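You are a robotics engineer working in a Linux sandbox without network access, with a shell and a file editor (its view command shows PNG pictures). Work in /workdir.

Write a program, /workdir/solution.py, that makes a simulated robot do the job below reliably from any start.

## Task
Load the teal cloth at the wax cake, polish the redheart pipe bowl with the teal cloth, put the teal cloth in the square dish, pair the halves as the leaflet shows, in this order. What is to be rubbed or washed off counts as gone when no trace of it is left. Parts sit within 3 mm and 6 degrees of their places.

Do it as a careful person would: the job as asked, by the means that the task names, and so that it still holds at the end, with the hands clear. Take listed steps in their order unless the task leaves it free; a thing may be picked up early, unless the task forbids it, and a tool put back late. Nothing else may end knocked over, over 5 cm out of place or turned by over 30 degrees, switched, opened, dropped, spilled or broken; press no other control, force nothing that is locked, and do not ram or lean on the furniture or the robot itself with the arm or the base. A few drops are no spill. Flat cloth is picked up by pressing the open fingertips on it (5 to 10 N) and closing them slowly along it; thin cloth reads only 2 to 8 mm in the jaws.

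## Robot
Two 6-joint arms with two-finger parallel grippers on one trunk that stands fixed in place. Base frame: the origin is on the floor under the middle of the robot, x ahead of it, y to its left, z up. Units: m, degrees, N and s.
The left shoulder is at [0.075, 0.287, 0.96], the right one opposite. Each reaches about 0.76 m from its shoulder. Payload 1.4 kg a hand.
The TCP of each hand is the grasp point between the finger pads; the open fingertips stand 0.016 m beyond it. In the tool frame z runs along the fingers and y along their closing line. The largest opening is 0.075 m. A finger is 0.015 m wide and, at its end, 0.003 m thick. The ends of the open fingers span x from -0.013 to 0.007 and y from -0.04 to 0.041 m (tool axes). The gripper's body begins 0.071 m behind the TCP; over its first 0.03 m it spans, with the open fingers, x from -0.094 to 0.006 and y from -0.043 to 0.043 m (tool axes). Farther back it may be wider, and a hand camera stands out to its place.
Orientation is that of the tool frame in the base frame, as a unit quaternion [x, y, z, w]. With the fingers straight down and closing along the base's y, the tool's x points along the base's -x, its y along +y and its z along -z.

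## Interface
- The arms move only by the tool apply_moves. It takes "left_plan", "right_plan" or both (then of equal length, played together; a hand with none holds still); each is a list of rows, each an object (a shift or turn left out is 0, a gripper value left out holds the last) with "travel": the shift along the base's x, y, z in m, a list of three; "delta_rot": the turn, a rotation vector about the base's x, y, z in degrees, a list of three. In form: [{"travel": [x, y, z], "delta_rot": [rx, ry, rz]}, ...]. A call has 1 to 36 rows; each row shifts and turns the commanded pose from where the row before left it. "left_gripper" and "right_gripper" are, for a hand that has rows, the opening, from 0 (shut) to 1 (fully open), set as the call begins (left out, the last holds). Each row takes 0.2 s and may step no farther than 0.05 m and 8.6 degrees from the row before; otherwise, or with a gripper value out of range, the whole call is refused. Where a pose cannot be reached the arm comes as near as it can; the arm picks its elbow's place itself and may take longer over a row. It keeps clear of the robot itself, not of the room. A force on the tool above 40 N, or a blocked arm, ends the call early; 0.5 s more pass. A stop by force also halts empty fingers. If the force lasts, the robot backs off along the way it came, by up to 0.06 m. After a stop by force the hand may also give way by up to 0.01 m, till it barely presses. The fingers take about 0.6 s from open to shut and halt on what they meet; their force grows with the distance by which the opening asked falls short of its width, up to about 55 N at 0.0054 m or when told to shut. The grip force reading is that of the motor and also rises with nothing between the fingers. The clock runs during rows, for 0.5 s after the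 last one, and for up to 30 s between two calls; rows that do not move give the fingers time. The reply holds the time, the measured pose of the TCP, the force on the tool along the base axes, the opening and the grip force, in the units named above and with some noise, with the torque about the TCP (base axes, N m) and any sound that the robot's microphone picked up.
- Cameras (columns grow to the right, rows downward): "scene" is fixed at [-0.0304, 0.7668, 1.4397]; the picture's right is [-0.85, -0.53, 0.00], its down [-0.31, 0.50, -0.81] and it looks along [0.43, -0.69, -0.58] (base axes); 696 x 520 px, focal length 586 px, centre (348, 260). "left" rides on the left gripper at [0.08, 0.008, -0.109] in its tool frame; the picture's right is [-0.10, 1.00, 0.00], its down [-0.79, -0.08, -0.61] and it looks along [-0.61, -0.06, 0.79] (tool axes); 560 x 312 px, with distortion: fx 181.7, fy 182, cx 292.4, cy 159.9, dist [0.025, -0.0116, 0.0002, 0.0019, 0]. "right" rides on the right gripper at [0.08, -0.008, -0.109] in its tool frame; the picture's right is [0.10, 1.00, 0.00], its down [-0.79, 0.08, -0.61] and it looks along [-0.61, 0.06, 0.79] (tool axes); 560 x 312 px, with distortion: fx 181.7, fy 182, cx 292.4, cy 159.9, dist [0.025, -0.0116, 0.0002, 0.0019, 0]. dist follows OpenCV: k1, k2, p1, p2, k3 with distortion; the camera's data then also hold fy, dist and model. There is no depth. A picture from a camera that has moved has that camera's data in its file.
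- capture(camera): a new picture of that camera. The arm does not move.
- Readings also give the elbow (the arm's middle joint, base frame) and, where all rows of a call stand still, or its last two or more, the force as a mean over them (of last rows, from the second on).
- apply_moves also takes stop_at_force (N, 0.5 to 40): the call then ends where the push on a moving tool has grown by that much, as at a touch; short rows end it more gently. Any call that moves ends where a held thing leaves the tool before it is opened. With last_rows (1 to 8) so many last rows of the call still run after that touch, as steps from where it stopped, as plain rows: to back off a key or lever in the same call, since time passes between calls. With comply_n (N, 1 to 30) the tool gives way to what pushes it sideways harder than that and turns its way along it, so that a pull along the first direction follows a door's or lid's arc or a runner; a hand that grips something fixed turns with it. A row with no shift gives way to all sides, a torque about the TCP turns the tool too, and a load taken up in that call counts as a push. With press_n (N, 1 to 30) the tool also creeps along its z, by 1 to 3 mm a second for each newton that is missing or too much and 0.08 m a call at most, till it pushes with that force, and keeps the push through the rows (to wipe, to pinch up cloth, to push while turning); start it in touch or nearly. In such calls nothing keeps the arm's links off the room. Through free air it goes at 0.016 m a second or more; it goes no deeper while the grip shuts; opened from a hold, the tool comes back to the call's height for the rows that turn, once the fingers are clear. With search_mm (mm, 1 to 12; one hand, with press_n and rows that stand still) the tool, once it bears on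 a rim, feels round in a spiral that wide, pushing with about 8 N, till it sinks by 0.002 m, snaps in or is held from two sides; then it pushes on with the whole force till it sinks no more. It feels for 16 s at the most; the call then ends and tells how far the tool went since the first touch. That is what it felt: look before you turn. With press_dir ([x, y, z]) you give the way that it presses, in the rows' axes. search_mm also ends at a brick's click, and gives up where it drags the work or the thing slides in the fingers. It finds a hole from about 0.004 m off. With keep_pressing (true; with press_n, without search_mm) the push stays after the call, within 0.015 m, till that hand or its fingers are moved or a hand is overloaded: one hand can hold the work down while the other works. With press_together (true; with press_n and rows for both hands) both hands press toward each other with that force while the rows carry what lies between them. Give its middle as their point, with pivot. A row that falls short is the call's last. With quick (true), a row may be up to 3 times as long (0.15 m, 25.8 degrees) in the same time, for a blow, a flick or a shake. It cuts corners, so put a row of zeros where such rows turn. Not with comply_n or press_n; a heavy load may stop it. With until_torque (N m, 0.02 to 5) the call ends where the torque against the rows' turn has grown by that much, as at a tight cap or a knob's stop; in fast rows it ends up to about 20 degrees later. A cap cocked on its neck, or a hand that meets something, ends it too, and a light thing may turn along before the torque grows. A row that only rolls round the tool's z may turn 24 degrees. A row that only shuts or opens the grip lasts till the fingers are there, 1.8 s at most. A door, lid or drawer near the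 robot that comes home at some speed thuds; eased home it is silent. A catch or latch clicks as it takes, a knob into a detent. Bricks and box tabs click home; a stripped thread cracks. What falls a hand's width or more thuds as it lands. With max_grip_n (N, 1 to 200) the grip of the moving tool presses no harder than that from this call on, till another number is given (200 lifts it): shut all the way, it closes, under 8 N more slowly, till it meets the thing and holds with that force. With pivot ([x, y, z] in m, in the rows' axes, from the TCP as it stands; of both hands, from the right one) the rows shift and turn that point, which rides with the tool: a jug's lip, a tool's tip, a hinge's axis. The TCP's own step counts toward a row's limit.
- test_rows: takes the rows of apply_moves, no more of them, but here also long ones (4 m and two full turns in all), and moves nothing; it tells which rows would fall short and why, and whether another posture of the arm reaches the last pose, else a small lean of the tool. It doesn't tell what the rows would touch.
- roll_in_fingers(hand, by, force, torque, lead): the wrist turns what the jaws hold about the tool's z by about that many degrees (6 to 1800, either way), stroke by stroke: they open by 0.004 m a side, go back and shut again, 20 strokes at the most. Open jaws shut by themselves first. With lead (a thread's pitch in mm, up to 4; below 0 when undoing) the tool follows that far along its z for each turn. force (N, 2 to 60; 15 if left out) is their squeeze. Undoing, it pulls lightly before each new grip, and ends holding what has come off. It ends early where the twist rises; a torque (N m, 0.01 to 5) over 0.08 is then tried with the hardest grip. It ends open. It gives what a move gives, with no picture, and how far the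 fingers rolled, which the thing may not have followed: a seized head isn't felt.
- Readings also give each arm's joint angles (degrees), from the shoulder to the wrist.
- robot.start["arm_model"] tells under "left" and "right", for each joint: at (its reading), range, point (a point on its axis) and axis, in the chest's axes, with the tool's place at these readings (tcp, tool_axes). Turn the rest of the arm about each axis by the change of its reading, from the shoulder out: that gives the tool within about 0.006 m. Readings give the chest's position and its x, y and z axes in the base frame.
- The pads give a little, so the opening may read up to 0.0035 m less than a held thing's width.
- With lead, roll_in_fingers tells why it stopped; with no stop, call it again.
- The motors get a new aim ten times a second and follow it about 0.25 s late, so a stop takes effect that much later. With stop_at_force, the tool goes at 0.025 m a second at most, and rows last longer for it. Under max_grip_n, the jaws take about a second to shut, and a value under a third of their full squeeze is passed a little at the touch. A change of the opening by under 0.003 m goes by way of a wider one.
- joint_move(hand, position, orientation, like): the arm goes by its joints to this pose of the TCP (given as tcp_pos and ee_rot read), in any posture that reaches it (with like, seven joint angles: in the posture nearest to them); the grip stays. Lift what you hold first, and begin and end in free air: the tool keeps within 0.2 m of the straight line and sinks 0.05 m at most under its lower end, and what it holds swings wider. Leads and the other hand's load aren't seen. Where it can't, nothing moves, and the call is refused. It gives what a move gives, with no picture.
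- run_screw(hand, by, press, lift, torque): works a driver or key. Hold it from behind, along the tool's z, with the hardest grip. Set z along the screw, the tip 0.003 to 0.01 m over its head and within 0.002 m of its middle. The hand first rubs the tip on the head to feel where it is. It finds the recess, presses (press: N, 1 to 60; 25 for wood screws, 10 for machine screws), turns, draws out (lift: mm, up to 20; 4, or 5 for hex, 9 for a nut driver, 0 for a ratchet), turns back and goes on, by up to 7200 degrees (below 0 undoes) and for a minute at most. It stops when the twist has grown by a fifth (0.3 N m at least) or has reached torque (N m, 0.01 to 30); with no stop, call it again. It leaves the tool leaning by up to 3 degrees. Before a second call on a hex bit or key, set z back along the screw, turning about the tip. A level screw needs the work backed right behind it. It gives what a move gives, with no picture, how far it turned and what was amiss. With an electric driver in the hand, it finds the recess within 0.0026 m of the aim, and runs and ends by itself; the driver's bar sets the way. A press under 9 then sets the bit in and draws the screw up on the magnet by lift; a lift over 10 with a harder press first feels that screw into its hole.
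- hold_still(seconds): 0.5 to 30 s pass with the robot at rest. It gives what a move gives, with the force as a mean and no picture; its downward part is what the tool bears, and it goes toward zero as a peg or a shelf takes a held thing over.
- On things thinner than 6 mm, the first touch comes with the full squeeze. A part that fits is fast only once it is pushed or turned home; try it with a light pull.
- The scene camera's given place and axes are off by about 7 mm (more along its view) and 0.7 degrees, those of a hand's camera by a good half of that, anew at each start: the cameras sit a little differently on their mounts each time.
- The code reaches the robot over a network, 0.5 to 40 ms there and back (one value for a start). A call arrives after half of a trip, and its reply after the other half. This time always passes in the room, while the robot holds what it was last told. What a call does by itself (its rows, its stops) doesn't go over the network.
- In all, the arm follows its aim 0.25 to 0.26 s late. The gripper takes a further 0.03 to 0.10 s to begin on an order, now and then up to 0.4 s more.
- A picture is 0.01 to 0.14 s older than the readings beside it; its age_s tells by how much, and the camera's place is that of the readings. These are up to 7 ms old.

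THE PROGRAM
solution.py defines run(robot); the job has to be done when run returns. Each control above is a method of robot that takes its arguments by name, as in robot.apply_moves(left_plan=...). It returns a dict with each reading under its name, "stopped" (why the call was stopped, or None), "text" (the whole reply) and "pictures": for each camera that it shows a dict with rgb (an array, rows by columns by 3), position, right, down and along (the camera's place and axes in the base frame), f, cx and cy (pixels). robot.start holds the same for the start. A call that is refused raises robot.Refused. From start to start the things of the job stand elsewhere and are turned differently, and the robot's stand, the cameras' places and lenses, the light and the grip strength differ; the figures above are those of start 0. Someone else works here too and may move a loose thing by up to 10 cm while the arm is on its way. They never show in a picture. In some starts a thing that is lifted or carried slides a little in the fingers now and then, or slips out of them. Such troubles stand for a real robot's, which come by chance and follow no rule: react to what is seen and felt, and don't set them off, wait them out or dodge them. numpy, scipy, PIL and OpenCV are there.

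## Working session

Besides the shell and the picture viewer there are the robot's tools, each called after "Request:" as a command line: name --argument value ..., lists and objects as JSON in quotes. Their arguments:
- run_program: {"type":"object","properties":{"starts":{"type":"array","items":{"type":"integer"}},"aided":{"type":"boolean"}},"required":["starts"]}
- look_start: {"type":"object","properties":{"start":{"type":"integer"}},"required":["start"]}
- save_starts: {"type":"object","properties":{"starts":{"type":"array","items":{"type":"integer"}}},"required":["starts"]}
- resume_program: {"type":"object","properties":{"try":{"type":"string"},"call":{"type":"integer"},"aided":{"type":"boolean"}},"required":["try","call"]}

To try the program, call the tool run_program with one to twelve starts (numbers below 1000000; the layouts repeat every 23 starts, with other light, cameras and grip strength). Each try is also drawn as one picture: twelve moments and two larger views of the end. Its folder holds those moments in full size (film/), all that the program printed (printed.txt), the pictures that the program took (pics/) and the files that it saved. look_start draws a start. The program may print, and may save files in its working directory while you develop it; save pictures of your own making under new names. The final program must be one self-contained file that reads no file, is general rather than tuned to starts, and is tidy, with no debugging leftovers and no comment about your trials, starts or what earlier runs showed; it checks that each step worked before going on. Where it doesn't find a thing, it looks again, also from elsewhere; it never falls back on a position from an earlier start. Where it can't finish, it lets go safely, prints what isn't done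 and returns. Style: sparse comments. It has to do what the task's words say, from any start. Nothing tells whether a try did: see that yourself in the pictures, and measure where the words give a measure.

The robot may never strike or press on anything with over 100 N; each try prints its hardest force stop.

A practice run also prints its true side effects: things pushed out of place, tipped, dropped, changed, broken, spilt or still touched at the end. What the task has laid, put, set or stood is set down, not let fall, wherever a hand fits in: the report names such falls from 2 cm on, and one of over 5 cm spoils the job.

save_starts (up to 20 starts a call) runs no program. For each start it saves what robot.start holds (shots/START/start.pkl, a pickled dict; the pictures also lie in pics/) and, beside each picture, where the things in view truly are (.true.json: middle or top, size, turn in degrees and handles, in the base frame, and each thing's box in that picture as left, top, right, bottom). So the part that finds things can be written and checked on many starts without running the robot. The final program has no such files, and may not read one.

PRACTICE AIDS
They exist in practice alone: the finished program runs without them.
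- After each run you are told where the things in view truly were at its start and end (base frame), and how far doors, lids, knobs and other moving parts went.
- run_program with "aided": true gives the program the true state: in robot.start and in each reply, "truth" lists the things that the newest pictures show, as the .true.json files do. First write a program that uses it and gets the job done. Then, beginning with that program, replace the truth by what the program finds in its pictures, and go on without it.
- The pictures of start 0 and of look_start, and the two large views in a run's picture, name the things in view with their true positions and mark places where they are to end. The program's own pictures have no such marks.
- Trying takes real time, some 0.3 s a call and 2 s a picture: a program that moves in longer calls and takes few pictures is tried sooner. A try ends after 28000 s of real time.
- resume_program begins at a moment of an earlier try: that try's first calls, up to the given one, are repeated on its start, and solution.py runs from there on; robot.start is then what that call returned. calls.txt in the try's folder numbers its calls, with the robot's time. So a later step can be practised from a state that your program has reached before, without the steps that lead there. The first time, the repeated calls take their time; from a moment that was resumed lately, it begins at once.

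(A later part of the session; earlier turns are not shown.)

```bash
cd /workdir && wc -l src/*.py && cat src/e_world.py
```

```text
   152 src/a_kin.py
   171 src/b_shapes.py
   230 src/c_view.py
   280 src/d_arms.py
   435 src/e_world.py
   220 src/f_plan.py
   347 src/g_hands.py
   294 src/h_job.py
    30 src/hooks.py
  2159 total
from d_arms import *

FLAT = spread((1, 1, 0.02), (0.02, 0.02, 0.8))
PARTS = [f'{wood} {kind}' for kind in ('bowl', 'stem') for wood in WOODS]


def describe(name):
    words = name.split()
    return SHAPES[words[-1]], WOODS.get(words[0], 'wood')


def likeness(view, body, blockers=()):
    """Shares of the body's outline that are in view, that have its colour, and of its surroundings that do not."""
    if view.depth(body.middle) < 0.04:
        return 0., 0., 0.
    pieces, others = body.pieces(), [b for b in blockers if b is not body]
    uv = view.project(np.vstack(pieces))
    if any(b.shape is SHAPES['rack'] and off_rack(b, body) == 0 for b in others):
        pieces = [np.maximum(P, (-9, -9, TABLE + RACK_TOP)) for P in pieces]
    nearer = [p for b in others if b.shape is not SHAPES['rack'] and b.middle[2] > body.middle[2] - 0.012
              and view.depth(b.middle) < view.depth(body.middle) for p in b.pieces()]
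    alike = [p for b in others if b.material == body.material for p in b.pieces()]
    shown = ~view.hidden & ~view.cover(nearer, 1)
    whole = cv2.erode(view.cover(pieces[:1]).astype(np.uint8), np.ones((2, 2))) > 0
    inside, around = whole & shown, view.cover(pieces, 4) & ~view.cover(pieces + alike, 1) & shown
    if inside.sum() < 12:
        return 0., 0., 0.
    image = view.maps[body.material]
    return (inside.sum() / whole.sum() * view.shows(uv, -1, False).mean(), image[inside].mean(),
            1 - image[around].sum() / (around.sum() + 10))


def off_rack(rack, body):
    return norm(np.maximum(np.abs(apply(inv(rack.T), body.middle)[:2] + (0.005, 0)) - (0.042, 0.165), 0))


def merit(view, body, blockers=(), expected=False):
    """From 0 to 1, how surely the picture shows the body as fitted. Where it was expected, good edges are enough."""
    shown, fill, apart = likeness(view, body, blockers)
    colour = max(ramp(fill, 0.25, 0.8) * ramp(apart, 0.2, 0.85), expected * 0.85 * ramp(body.support, 0.5, 0.72))
    return body.support * colour * ramp(shown, 0.15, 0.6) * (body.seen > 12)


def vantage(view, body):
    """How fit a view is to judge a thing: near enough, and not too flat."""
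    sight = view.T[:3, 3] - body.middle
    return ramp(norm(sight), 0.68, 0.3) * ramp(sight[2] / norm(sight), 0.1, 0.36) * (view.depth(body.middle) > 0.04)


def snugness(view, part, rack):
    """How well a held part fits by its cross edges, which alone move when it slides in the fingers."""
    X, target, normal, _, trust = match(view, part, (), 1.8)
    across = np.abs(normal[:, 1]) > 0.7
    if across.sum() < 5:
        return 0.
    _, fill, apart = likeness(view, part, [rack])
    miss = pulls(view, part, X, target, normal)[1]
    return (trust / (1 + (miss / 1.1) ** 4))[across].mean() * (1 + ramp(fill, 0.4, 0.85)) * (1 + ramp(apart, 0.5, 0.9)) / 4


def slide(view, body, image, reach):
    """Shifts a body over the table to where its outline covers most of its colour, and gives that score."""
    uv = view.project(apply(body.T, body.shape.points))
    low = np.floor(uv.min(0)).astype(int) - 3
    size = np.ceil(uv.max(0)).astype(int) + 4 - low
    if size.max() > 220:
        return -1.
    inside = np.zeros(size[::-1], np.uint8)
    cv2.fillConvexPoly(inside, cv2.convexHull(np.rint((uv - low) * 16).astype(np.int32)), 255, cv2.LINE_AA, 4)
    inside = cv2.erode(inside, np.ones((2, 2)), anchor=(0, 0)).astype(np.float32) / 255
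    template = 1.5 * inside - 0.5 * cv2.dilate(inside, np.ones((5, 5)))
    patch = cv2.warpAffine(image, np.float32([[1, 0, reach - low[0]], [0, 1, reach - low[1]]]), tuple((size + 2 * reach).tolist()))
    _, score, _, at = cv2.minMaxLoc(cv2.matchTemplate(patch, template, cv2.TM_CCORR))
    middle = body.middle
    body.T = shift(*(view.on_level(view.project(middle) + np.array(at) - reach, middle[2]) - middle)) @ body.T
    return score


def locate(view, name, seed, blockers, rest=np.eye(4)):
    """The best fit of a thing that lies on the table near a pixel, turned any way."""
    shape, material = describe(name)
    taken = view.hidden | view.cover([p for b in blockers for p in b.pieces()])
    image = np.where(taken, -0.05, view.maps[material] - 0.45).astype(np.float32)
    middle = apply(rest, shape.middle)
    at = view.on_level(seed, TABLE + middle[2])
    reach = int(np.clip(0.014 * view.f[0] / max(view.depth(at), 0.05), 4, 22))
    bodies = [Body(shape, on_table(*at[:2], yaw) @ shift(*-middle[:2]) @ rest, 36 * FLAT, material) for yaw in range(0, 360, 10)]
    scores = np.array([slide(view, b, image, reach) for b in bodies])
    peaks = np.flatnonzero((scores >= np.roll(scores, 1)) & (scores >= np.roll(scores, -1)) & (scores > 0.6 * scores.max()))
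    peaks = peaks[np.argsort(-scores[peaks])[:3]]
    best = None
    for k in sorted(set(peaks) | set((peaks[:2] + 18) % 36)):
        body = bodies[k]
        slide(view, body, image, 3)
        fit(view, [body], None, blockers, (3, 2, 1.6))
        body.merit = merit(view, body, blockers) * (ramp(likeness(view, body, blockers)[2], 0.6, 0.85) if name == 'wax' else 1)
        if best is None or body.merit > best.merit:
            best = body
    return best


def find_rack(view, sway):
    """The rack is a long strip of wood with a rail along its far side."""
    shape, first = SHAPES['rack'], view.T
    image = np.pad(cv2.GaussianBlur(np.where(view.hidden, 0.4, view.maps['wood']).astype(np.float32), (0, 0), 2), 1)
    weight = np.repeat([1., -1.], [len(shape.probes), len(shape.around)])
    grid = np.stack(np.meshgrid(np.arange(0.4, 0.78, 0.012), np.arange(-0.35, 0.42, 0.012), np.arange(-24, 25, 4)), -1).reshape(-1, 3)
    scores = []
    for some in np.array_split(grid, 20):
        uv = view.project(apply(on_table(*some.T), np.vstack([shape.probes, shape.around])))
        u, v = np.moveaxis(np.clip(np.rint(uv) + 1, 0, view.size + 1).astype(int), -1, 0)
        scores.append(image[v, u] @ weight)
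    fits = []
    for place in grid[np.argsort(-np.concatenate(scores))[:8]]:
        view.T, rack = first, Body(shape, on_table(*place), 900 * FLAT, 'wood')
        fit(view, [rack], sway, (), (6, 4, 3, 2, 1.6))
        rack.merit = rack.support * ramp(rack.seen, 60, 200) * ramp(likeness(view, rack)[1], 0.2, 0.55)
        fits.append(rack)
    view.T = first
    return max(fits, key=lambda b: b.merit)


class Things(dict):
    def __missing__(self, name):
        raise Trouble(f'the {name} is lost from sight')


class World:
    """What is known about the things on the table, kept up to date from the hand cameras."""
    CELLS = np.stack(np.meshgrid(np.arange(0.15, 0.9, 0.01), np.arange(-0.6, 0.75, 0.01), TABLE), -1).reshape(-1, 3)

    def __init__(self, robot):
        self.robot, self.calibration, self.arms = robot, Calibration(), []
        self.arms += [Arm(robot, name, self.calibration, self.arms) for name in SIDE]
        self.left, self.right = self.arms
        self.rack = Body(SHAPES['rack'], on_table(0.6, 0.05), material='wood')
        self.things, self.last_seen, self.mishaps = Things(), {}, []
        self.bare, self.covered = np.zeros((2, len(self.CELLS)))

    def other(self, arm):
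        return self.right if arm is self.left else self.left

    def bodies(self):
        return [self.rack] + list(self.things.values())

    def picture(self, arm):
        return View(self.robot.capture(camera=arm.name)['pictures'][arm.name])

    def find_mount(self, arm):
        """Finds the camera's place on the hand from the outline of the open fingers."""
        view = self.picture(arm)
        edges = hand_outline(arm.gap, arm.side)
        on = np.vstack([edges[:, 0] + s * (edges[:, 1] - edges[:, 0]) for s in (0.1, 0.3, 0.5, 0.7, 0.9)])
        out = np.tile(edges[:, 2], (5, 1)) * 0.0015
        dark = ramp(np.log(view.rgb.max(2) + 6), 4.7, 4.1)
        hand = Body(Shape([], [[a, b, (1, 0, 0), (1, 0, 0)] for a, b, _ in edges]), np.eye(4))
        for seed in range(4):
            view.T = arm.mount
            home_in(view, [(dark, np.vstack([on - out, on + out]), np.repeat([1., -1.], len(on)))], spread(4.5, 0.2), seed)
< truncated lines 209-238 >
...self.hide_arm(view, self.other(arm))
        view.read_colours()
        view.hidden |= cv2.dilate((view.maps['teal'] > 0.6).astype(np.uint8), np.ones((3, 3))) > 0
        if arm.held and arm.held.shape.solids:
            if arm.held.name in focus:
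                self.check_held(view, arm)
            view.hidden |= view.cover(arm.held.moved(arm.T @ arm.held.T).pieces(), 3)
        view.fresh = set()
        doubt = np.sqrt(np.trace(sway[:3, :3])) / 0.2 * view.f[0] + np.radians(np.sqrt(np.trace(sway[3:, 3:]))) * view.f[0]
        best = (0., expected, {}, None)
        for attempt in range(8 if doubt > 14 else 3):
            view.T = expected
            if doubt > 7 or attempt:
                self.align(view, sway * 1.5 + spread(2, 0.5), attempt)
            best = max(best, self.fit_all(view, expected, sway, focus), key=lambda fitted: fitted[0] + 0.03 * (fitted is best))
            if best[0] > 0.78 or attempt and best[0] > 0.7:
                break
        view.score, view.T, fits, cov = best
        if view.score > (0.65 if doubt > 10 else 0.4):
            self.calibration.learn(arm.side, arm.q, arm.mount, view.T, cov)
        else:
            view.T, fits = expected, {}
        view.rack = fits.pop('rack', None) is not None
        view.sure = doubt < 14 or view.rack
        if view.sure:
            self.review(view, fits, focus)
        snap(self, view, arm)  # dev
        return view

    def in_view(self, view, body):
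        P = apply(body.T, body.shape.probes)
        return (view.shows(view.project(P)) & (view.depth(P) > 0.04)).mean()

    def align(self, view, cov, seed):
        shape = self.rack.shape
        probes = [(view.maps['wood'], apply(self.rack.T, np.vstack([shape.probes, shape.around])),
                   np.repeat([1., -1.], [len(shape.probes), len(shape.around)]))]
        probes += [(view.maps[b.material], apply(b.T, b.shape.probes), np.full(len(b.shape.probes), 0.5))
                   for b in self.things.values() if b.shape.solids and self.in_view(view, b) > 0.5]
        home_in(view, probes, cov, seed)

    def fit_all(self, view, expected, sway, focus):
        """Fits the camera and the things in view, and again without those that disagree."""
        start, known = view.T, dict(self.things, rack=self.rack)
        weights = {n: len(edge_points(view, b, known.values())[0]) for n, b in known.items()
                   if b.shape.solids and self.in_view(view, b) > (0.1 if n == 'rack' else 0.25)}
        weights = {n: w * (1 if n == 'rack' else known[n].trust) for n, w in weights.items() if w > (60 if n == 'rack' else 20)}
        names = list(weights)
        for _ in range(3):
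            view.T = start
            fits = {n: self.rack.moved() if n == 'rack' else self.things[n].moved(cov=self.looseness(n, n in focus)) for n in names}
            blockers = [b for n, b in [('rack', self.rack), *self.things.items()] if n not in fits] + list(fits.values())
            cov = fit(view, list(fits.values()), sway, blockers, (4, 2.5, 1.8), [expected])
            for n, b in fits.items():
                b.merit = b.support * (b.seen > 60) if n == 'rack' else merit(view, b, blockers, True)
            agree = [n for n, b in fits.items() if b.merit > (0.6 if n == 'rack' else 0.45)]
            if agree == names:
                break
            names = agree
        surprise = between(expected, view.T) @ inv(sway) @ between(expected, view.T)
        score = sum(weights[n] * fits[n].support for n in names) / (sum(weights.values()) + 1e-6) * ramp(surprise, 150, 50)
        return score, view.T, {n: fits[n] for n in names}, cov

    def looseness(self, name, doubted):
        body = self.things[name]
        if body.middle[2] > TABLE + 0.021:
            return spread(1.5, 2) if doubted else spread(0.3, 0.5)
        return body.cov + FLAT * (16 if doubted else 1.5)

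    def review(self, view, fits, focus):
        """Keeps what fitted, and searches the picture for things that are unknown or have gone from their place."""
        for name, body in list(self.things.items()):
            if name in fits:
                fits[name].trust = max(body.trust, fits[name].merit * vantage(view, body))
                self.things[name] = fits[name]
                view.fresh.add(name)
            elif body.shape.solids and vantage(view, body) > 0.5:
                shown, fill, _ = likeness(view, body, self.bodies())
                if shown > 0.6:
                    body.trust *= 0.3 if fill < 0.4 else 0.8
        held = [a.held.name for a in self.arms if a.held]
        doubted = {n for n in focus if n not in fits or fits[n].merit < 0.75}
        doubted |= {n for n in ['wax'] + PARTS if n not in self.things or self.things[n].trust < 0.65}
        for material in WOODS.values():
            kinds = [n for n in ['wax'] + PARTS if describe(n)[1] == material and n not in held]
            if doubted & set(kinds):
                self.search(view, material, kinds, doubted)
        if 'cloth' not in held:
            self.find_cloth(view)
        if 'dish' in doubted or 'dish' not in self.things or self.things['dish'].trust < 0.65:
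            self.find_dish(view)
        self.note_bare(view)
        self.last_seen.update({name: self.things[name].middle for name in view.fresh & set(self.things)})

    def blobs(self, view, material, sure):
        """Patches of a material on the table that no known thing explains, each with its size against a bowl's."""
        free = ~view.hidden & ~view.cover([p for b in sure for p in b.pieces()], 2)
        mask = cv2.morphologyEx(((view.maps[material] > 0.5) & free).astype(np.uint8), cv2.MORPH_OPEN, np.ones((3, 3)))
        count, labels, stats, centres = cv2.connectedComponentsWithStats(mask)
        for k in range(1, count):
            at = view.on_level(centres[k], TABLE + 0.012)
            usual = Body(SHAPES['bowl'], on_table(*at[:2], 45))
            if stats[k, 4] > 25 and 0.17 < at[0] < 0.88 and -0.58 < at[1] < 0.62 and vantage(view, usual) > 0.2:
                blob = (labels == k).astype(np.uint8)
                around = (cv2.dilate(blob, np.ones((11, 11))) > cv2.dilate(blob, np.ones((5, 5)))) & free
                if around.sum() > 10 and view.maps['table'][around].mean() > 0.4:
                    yield centres[k], stats[k, 4] / max(view.cover(usual.pieces()).sum(), 1)

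    def search(self, view, material, kinds, doubted):
        sure = [self.rack] + [b for n, b in self.things.items() if n not in doubted and b.trust > 0.5]
        for seed, size in self.blobs(view, material, sure):
            found = {n: locate(view, n, seed, sure) for n in kinds if (1.2 < size < 5 if n == 'wax' else 0.2 < size < 1.9)}
            found = {n: b for n, b in found.items() if b and b.merit > 0.5 and off_rack(self.rack, b) > 0.005}
            if not found:
                continue
            name = max(found, key=lambda n: found[n].merit + 0.05 * (n in doubted))
            body = found[name]
            body.trust = body.merit * vantage(view, body)
            rivals = {n: b for n, b in self.things.items() if n == name or b.shape.solids and norm((b.middle - body.middle)[:2]) < 0.024}
            if all(body.merit > b.merit + 0.03 if n in view.fresh else body.trust > b.trust for n, b in rivals.items()):
                for n in rivals:
                    del self.things[n]
                self.things[name] = body
                view.fresh = view.fresh - set(rivals) | {name}

    def from_above(self, view, image, height, step=0.002):
        """The picture laid flat on a level, and the place of each of its cells."""
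        P = np.stack(np.meshgrid(np.arange(0.13, 0.72, step), np.arange(-0.56, 0.45, step), TABLE + height), -1)[:, :, 0]
        uv = view.project(P)
        shown = view.shows(uv) & (view.depth(P) > 0.04) & (norm(P - view.T[:3, 3]) < 0.5)
        return view.sample(image, uv), shown, P

    def find_cloth(self, view):
        known = self.things.get('cloth')
        if known:
            uv = view.project(apply(known.T, known.shape.probes))
            bare = view.shows(uv) & (view.depth(known.middle) > 0.05) & (view.sample(view.maps['table'], uv) > 0.5)
            known.trust *= 0.3 if bare.mean() > 0.6 else 1
        teal, shown, P = self.from_above(view, view.maps['teal'], 0.004)
        count, labels, stats, _ = cv2.connectedComponentsWithStats((teal > 0.5).astype(np.uint8))
        if count > 1 and 300 < stats[1:, 4].max() < 4000:
            blob = labels == 1 + stats[1:, 4].argmax()
            (x, y), size, angle = cv2.minAreaRect(P[blob][:, :2].astype(np.float32))
            edge = ndimage.binary_dilation(blob, iterations=9) & ~ndimage.binary_dilation(blob, iterations=5)
            cloth = Body(SHAPES['cloth'], on_table(x, y, angle + 90 * (size[0] > size[1])), material='teal')
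            cloth.patch, cloth.trust = P[blob], shown[edge].mean() * ramp(norm(cloth.middle - view.T[:3, 3]), 0.7, 0.35)
            if known is None or cloth.trust > min(0.8, known.trust):
                self.things['cloth'] = cloth
                view.fresh.add('cloth')

    def find_dish(self, view):
        """The dish is a bright rim of known size: all four sides must stand out from the table."""
        known = self.things.get('dish')
        if known and self.in_view(view, known) > 0.3:
            dish = known.moved(cov=16 * FLAT)
            fit(view, [dish], None, (), (4, 3, 2))
            if dish.support > 0.7 and dish.seen > 30 and known.trust > 0.6:
                dish.trust, self.things['dish'] = known.trust, dish
                view.fresh.add('dish')
                return
            known.trust *= 0.4 if dish.support < 0.35 and dish.seen > 40 else 1
        light, shown, P = self.from_above(view, np.ascontiguousarray(view.tint[..., 2]), 0.016)
        plain, _, _ = self.from_above(view, ramp(norm(view.tint[..., :2]), 0.2, 0.12), 0.016)
        teal, _, _ = self.from_above(view, view.maps['teal'], 0.016)
        plain = cv2.blur(np.maximum(plain * shown, cv2.dilate(teal, np.ones((5, 5)))), (35, 35))
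        step = [cv2.GaussianBlur(cv2.Sobel(light, cv2.CV_32F, 1 - k, k) / 8, (0, 0), 1.) * shown for k in (0, 1)]
        best, place = 0., None
        for yaw in range(0, 180, 5):
            R, sides = rz(yaw)[:2, :2], []
            for out, half, span in (((1, 0), 31, 19), ((-1, 0), 31, 19), ((0, 1), 26, 24), ((0, -1), 26, 24)):
                n = R @ out
                kernel = np.zeros((81, 81), np.float32)
                ends = [tuple(np.rint(40 + n * half + s * span * np.array([-n[1], n[0]])).astype(int).tolist()) for s in (1, -1)]
                cv2.line(kernel, *ends, 1.)
                fall = np.clip(-(step[0] * np.float32(n[0]) + step[1] * np.float32(n[1])), -0.06, 0.06)
                sides.append(cv2.dilate(cv2.filter2D(fall, -1, kernel / kernel.sum()), np.ones((3, 3))))
            score = (np.min(sides, 0) + np.mean(sides, 0)) / 0.12 * ramp(plain, 0.6, 0.85)
            if score.max() > best:
                best, place = score.max(), on_table(*P.reshape(-1, 3)[score.argmax(), :2], yaw)
        if best > 0.35:
            dish = Body(SHAPES['dish'], place, 16 * FLAT)
            fit(view, [dish], None, (), (3, 2))
            dish.merit = dish.trust = dish.support * ramp(best, 0.2, 0.6)
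            if dish.trust > 0.4 and (known is None or dish.trust > min(known.trust, 0.6)):
                self.things['dish'] = dish
                view.fresh.add('dish')

    def note_bare(self, view):
        """Counts, for each patch of the table, the pictures that show it bare and those that show something unknown."""
        uv = view.project(self.CELLS)
        u, v = np.clip(np.rint(uv), 0, view.size - 1).astype(int).T
        known = view.cover([p for b in self.bodies() for p in b.pieces()], 3)
        shown = view.shows(uv) & ~known[v, u] & (view.depth(self.CELLS) > 0.04) & (norm(self.CELLS - view.T[:3, 3]) < 0.55)
        table = view.maps['table'][v, u] > 0.3
        self.bare += shown & table
        self.covered += shown & ~table

    def check_held(self, view, arm):
        """Keeps the part's pose in the fingers unless the picture clearly shows that it has slid."""
        held, R = arm.held, block_diag(arm.T[:3, :3], arm.T[:3, :3])

        def refit(T, mm, deg, reaches):
            part = held.moved(T, R @ spread((mm, 0.3, mm), (0.5, deg, 0.5)) @ R.T)
            fit(view, [part], None, (), reaches)
            part.merit = snugness(view, part, self.rack)
            return part

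        part = refit(arm.T @ held.T, 0.4, 0.4, (2, 1.6))
        if part.merit < 0.6:
            slid = [refit(shift(z=-drop / 1000) @ arm.T @ pose(ry(pitch)) @ held.T, 1.5, 2, (3, 2))
                    for drop in (-3, 0, 3, 6, 9, 13, 18) for pitch in (0, -10, 10, -22, 22)]
            other = max(slid, key=lambda b: b.merit - 8 * norm(b.middle - part.middle) - 0.005 * norm(between(b.T, part.T)[3:]))
            if other.merit > 1.5 * part.merit + 0.07:
                trace('SLID', between(held.T, inv(arm.T) @ other.T), part.merit, other.merit)  # dev
                held.T = inv(arm.T) @ other.T

    def home(self, name):
        wood, kind = name.split()
        return self.rack.T @ POCKETS[wood] @ (SEAT if kind == 'stem' else np.eye(4))

    def examine(self, view, name):
        """Fits a part that should be in the rack, lying flat on its seat or askew. Tells whether it is in its place."""
        home, others = self.home(name), [self.rack] + [b for n, b in self.things.items() if n != name]
        R = block_diag(home[:3, :3], home[:3, :3])

        def refit(x, y, z, pitch, cov, doubt):
            part = Body(describe(name)[0], home @ pose(ry(pitch), np.array([x, y, z]) / 1000), R @ cov @ R.T, describe(name)[1])
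            fit(view, [part], None, others, (3, 2, 1.6))
            part.merit = merit(view, part, others, True)
            return part.merit - doubt, part

        if 'stem' in name:
            flat, shifts = spread((2, 1.5, 0.25), (0.3, 0.3, 2.5)), ((-5, 0), (-10, 0), (0, 4), (0, -4))
            askew = [(x, y, z, pitch) for y in (-3, 0, 3) for x, z, pitch in ((3, 6, -8), (8, 7, -14), (14, 9, -15))]
        else:
            flat, shifts = spread((0.7, 0.7, 0.3), (0.4, 0.4, 1.2)), ()
            askew = [(x, y, z, pitch) for y in (-3, 0, 3) for x, z, pitch in ((-4, 3, 6), (-10, 3.5, 7), (0, 5, 0))]
        fits = [refit(0, 0, 0, 0, flat, 0)]
        if fits[0][0] < 0.8:
            fits += [refit(x, y, 0, 0, flat, 0.06) for x, y in shifts] + [refit(*a, spread(2, 4), 0.12) for a in askew]
        part = max(fits, key=lambda f: f[0])[1]
        off = between(np.eye(4), inv(home) @ part.T)
        trace('examine', name, off, part.merit, fits[0][0], true(name))  # dev
        if part.merit < 0.5:
            return False
        part.trust, self.things[name] = max(part.merit, 0.7), part
        return norm(np.r_[min(off[0], off[0] / 2), off[1:3]]) < 0.0026 and norm(off[3:]) < 5
```

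```bash
cd /workdir && cat src/b_shapes.py
```

```text
from a_kin import *


class Solid:
    """A convex body with its face planes and its edges."""

    def __init__(self, points):
        points = np.asarray(points, float)
        hull = ConvexHull(points)
        self.points = points[hull.vertices]
        self.planes = hull.equations[np.unique(hull.equations.round(5) + 0., axis=0, return_index=True)[1]]
        on = np.abs(self.points @ self.planes[:, :3].T + self.planes[:, 3]) < 1e-6
        self.edges = []
        for i in range(len(on)):
            for j in range(i):
                faces = np.flatnonzero(on[i] & on[j])
                if len(faces) == 2:
                    self.edges.append([self.points[i], self.points[j], *self.planes[faces, :3]])

    def distance(self, P):
        return (P @ self.planes[:, :3].T + self.planes[:, 3]).max(-1)

    def hides(self, eye, P, grow=0.):
        """Whether the body lies between the eye and the points."""
        a = self.planes[:, :3] @ eye + self.planes[:, 3] - grow
        b = P @ self.planes[:, :3].T + self.planes[:, 3] - grow
        with np.errstate(divide='ignore', invalid='ignore'):
            t = a / (a - b)
        enter = np.where(a > 0, np.where(b > 0, 2, t), 0).max(-1)
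        leave = np.where((a <= 0) & (b > 0), t, 1).min(-1)
        return enter < leave


def box(x, y, z):
    return Solid([(a, b, c) for a in x for b in y for c in z])


def outline(points, normal):
    return [[a, b, normal, normal] for a, b in zip(points, np.roll(points, -1, 0))]


def rectangle(x, y, z):
    return np.array([(x[0], y[0], z), (x[1], y[0], z), (x[1], y[1], z), (x[0], y[1], z)])


class Shape:
    """Solids, further edges to look for, and lumps that only hide things or get in the way."""

    def __init__(self, solids, marks=(), lumps=()):
        self.solids, self.lumps = list(solids), list(lumps)
        self.edges = np.array([e for s in solids for e in s.edges] + list(marks), float)
        self.is_mark = np.arange(len(self.edges)) >= len(self.edges) - len(marks)
        self.points = np.vstack([s.points for s in solids] or self.edges[:, 0])
        self.middle, self.corners = self.points.mean(0), np.vstack([self.points] + [s.points for s in lumps])
        groups = [s.points for s in solids] if len(solids) > 1 else [self.corners]
        self.boxes = [(shift(*(P.max(0) + P.min(0)) / 2), np.ptp(P, axis=0) / 2) for P in groups]
        mix = np.random.default_rng(0).dirichlet(np.full(len(self.points), 0.3), 40)
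        self.probes = self.middle + 0.85 * (np.vstack([self.points, mix @ self.points]) - self.middle)


UP = np.array([0., 0., 1.])
LENGTH, WIDTH, SLOPE = 0.0447, 0.0258, 15.3
SEAT = pose(ry(SLOPE), (0, 0, 0.0286))
STUD = {'bowl': np.array([0.0074, 0., 0.0112]), 'stem': np.array([0.0087, 0., 0.0093])}
STUD_RADIUS = 0.0044


def ring(radius, count):
    return radius * rz(np.arange(count) * 360 / count)[..., 0]


def half_block(kind):
    """Bowl and stem are a block cut on a slope. Each rests on its z = 0, with its studs toward +x."""
    level = 0. if kind == 'bowl' else 0.0434
    corners = [(x * LENGTH / 2, y * WIDTH / 2, z) for x in (-1, 1) for y in (-1, 1)
               for z in (level, SEAT[2, 3] - x * LENGTH / 2 * np.tan(np.radians(SLOPE)))]
    disc = STUD[kind] + ring(STUD_RADIUS, 8)[:, [0, 2, 1]]
    studs = [Solid(np.vstack([disc + (0, y * 0.0131, 0), disc + (0, y * 0.0172, 0)])) for y in (-1, 1)]
    if kind == 'stem':
        return Shape([Solid(apply(inv(SEAT), corners))], (), studs)
    hole = apply(SEAT, ring(0.0077, 12) * (1.037, 1, 1) + (-0.0078, 0, 0))
    return Shape([Solid(corners)], outline(hole, SEAT[:3, 2]), studs)


RACK_TOP, POCKET_DEPTH = 0.015, 0.005
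WOODS = {'boxwood': 'wood', 'purpleheart': 'purple', 'holly': 'pale', 'ebony': 'dark', 'redheart': 'red'}
POCKETS = {wood: shift(0, (2 - k) * 0.0619, RACK_TOP - POCKET_DEPTH) for k, wood in enumerate(WOODS)}


def rack_shape():
    marks = outline(rectangle((-0.0437, -0.03), (-0.1553, 0.1553), RACK_TOP), UP)
    for T in POCKETS.values():
        rim = outline(apply(T, rectangle((-0.0235, 0.0235), (-0.0141, 0.0141), POCKET_DEPTH)), UP)
        marks += [rim[0], rim[2], rim[3]]
    shape = Shape([box((-0.0477, 0.0364), (-0.1649, 0.1649), (0, RACK_TOP)),
                   box((0.0239, 0.0365), (-0.1495, 0.1495), (RACK_TOP, 0.0397))], marks)
    along = np.linspace(-1, 1, 21)
    shape.probes = np.array([(x, y * 0.147, z) for y in along for x, z in
                             ((-0.0477, 0.005), (-0.022, 0.015), (0., 0.015), (0.024, 0.022), (0.024, 0.036))])
    shape.around = np.array([(x, y * 0.15, z) for y in along for x, z in ((-0.057, 0), (-0.037, 0.015), (0.036, 0.048))]
                            + [(x, y, 0.005) for x in np.linspace(-0.045, 0.02, 6) for y in (-0.19, -0.176, 0.176, 0.19)])
    return shape


def dish_shape():
    x, y, c = 0.0625, 0.0525, 0.014
    rim = [[np.array(a) * (s, s, 1), np.array(b) * (s, s, 1), UP, UP] for s in (1, -1)
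           for a, b in (((c - x, y, 0.016), (x - c, y, 0.016)), ((x, c - y, 0.016), (x, y - c, 0.016)))]
    return Shape([], rim, [box((-x, x), (-y, y), (0, 0.016))])


SHAPES = {'bowl': half_block('bowl'), 'stem': half_block('stem'), 'rack': rack_shape(), 'dish': dish_shape(),
          'wax': Shape([box((-0.0245, 0.0245), (-0.037, 0.037), (0, 0.0295))]),
          'cloth': Shape([], outline(rectangle((-0.0425, 0.0425), (-0.05, 0.05), 0.003), UP), [box((-0.0425, 0.0425), (-0.05, 0.05), (0, 0.005))])}


def lying(shape, down):
    """The pose in which a part lies still on the side that faces this way, with its middle over the origin."""
    planes = Solid(shape.corners).planes
    depth = -planes @ np.r_[shape.middle, 1]
    k = np.where(planes[:, :3] @ down > 0.9, depth, 1).argmin()
    R = Rotation.align_vectors([-UP, (0.6, 0.8, 0)], [planes[k, :3], (0.6, 0.8, 0)], [1, 1e-6])[0].as_matrix()
    return pose(R, depth[k] * UP - R @ shape.middle)


def settled(kind, T):
    """Where a part that is let go at the table comes to rest."""
    rest = max(RESTS[kind], key=lambda rest: rest[2, :3] @ T[2, :3])
    return on_table(*apply(T, SHAPES[kind].middle)[:2], yaw_of(T @ inv(rest))) @ rest


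def upright(T):
    return T[2, 2] > 0.9


FACING = np.array([(0, 0, -1), (0, 0, 1), (0, 1, 0), (0, -1, 0), (1, 0, 0), (-1, 0, 0)])
RESTS = {'bowl': [lying(SHAPES['bowl'], down) for down in FACING], 'stem': [lying(SHAPES['stem'], down) for down in FACING[:5]]}
FINGER_NEAR = np.array([(0.006, 0.00265, 0.0147), (0.006, 0.0049, 0.), (0.006, 0.0084, -0.015), (0.006, 0.0218, -0.046)])
FINGER_FAR = np.array([(-0.003, 0, 0.016), (-0.0155, 0, 0.005), (-0.0298, 0.0008, -0.012), (-0.046, 0.002, -0.03)])
TIP = np.array([0.0015, 0., 0.016])


def hand_outline(gap, side):
    """The open gripper's outline in its own camera: the ends of each edge and the way out of it."""
    ahead = (0.6, 0, 0.8)
    edges = [(a, b, (0, 1, 0)) for a, b in zip(FINGER_NEAR, FINGER_NEAR[1:])]
    edges += [(a, b, (0, -1, 0)) for a, b in zip(FINGER_FAR, FINGER_FAR[1:])]
    edges += [((0.006, 0, 0.0147), (0.006, 0.0018, 0.0147), ahead)]
    edges = np.array(edges) + np.array([1, 1, 0])[:, None] * (0, gap / 2, 0)
    across = [((0.006, gap / 2 - 0.019, -0.0632), (0.006, gap / 2 - 0.033, -0.0632), ahead),
              ((0.006, -0.002, -0.0734), (0.006, -0.012, -0.0734), ahead)]
    return np.concatenate([edges, edges * (1, -1, 1), np.array(across) * (1, side, 1)])


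def hand_pieces(gap):
    """Corners of convex pieces that together cover the gripper."""
    root = [(x, y, z) for x, z in ((0.007, -0.056), (0.007, -0.076), (-0.09, -0.076)) for y in (0.002, 0.0265)]
    pad = FINGER_NEAR * (1, 0, 1)
    finger = [np.vstack([FINGER_NEAR[:3], pad[:3], FINGER_FAR[:3]]), np.vstack([FINGER_NEAR[2:], pad[2:], FINGER_FAR[2:], root])]
    pieces = [(piece + (0, gap / 2, 0)) * (1, s, 1) for piece in finger for s in (1, -1)]
    return pieces + [np.array([(x, y, z) for x in (-0.094, 0.007) for y in (-0.056, 0.056) for z in (-0.0625, -0.1, -0.14)])]


def hand_balls(gap, side):
    """Balls (x, y, z, radius) that stand for the hand in clearance checks; the camera comes last."""
    finger = np.array([(5, 14, 1.5), (-4, 14, 1.5), (4, 4, 2.3), (-12, 4, 2.3), (2, -12, 4), (-12, -12, 4), (-25, -12, 4),
                       (-2, -32, 8), (-21, -32, 8), (-40, -32, 8), (-6, -55, 13), (-30, -55, 13), (-55, -55, 13), (-80, -62, 13)]) / 1000
    balls = [(x, s * (gap / 2 + r), z, r) for x, z, r in finger for s in (1, -1)]
    balls += [(x, y, -0.092, 0.025) for x in (-0.018, -0.07) for y in (-0.028, 0.028)]
    balls += [(-0.044, 0, -0.14, 0.04), (0.015, 0, -0.125, 0.012), (0.048, 0, -0.117, 0.012), (0.08, side * 0.008, -0.109, 0.017)]
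    return np.array(balls)
```

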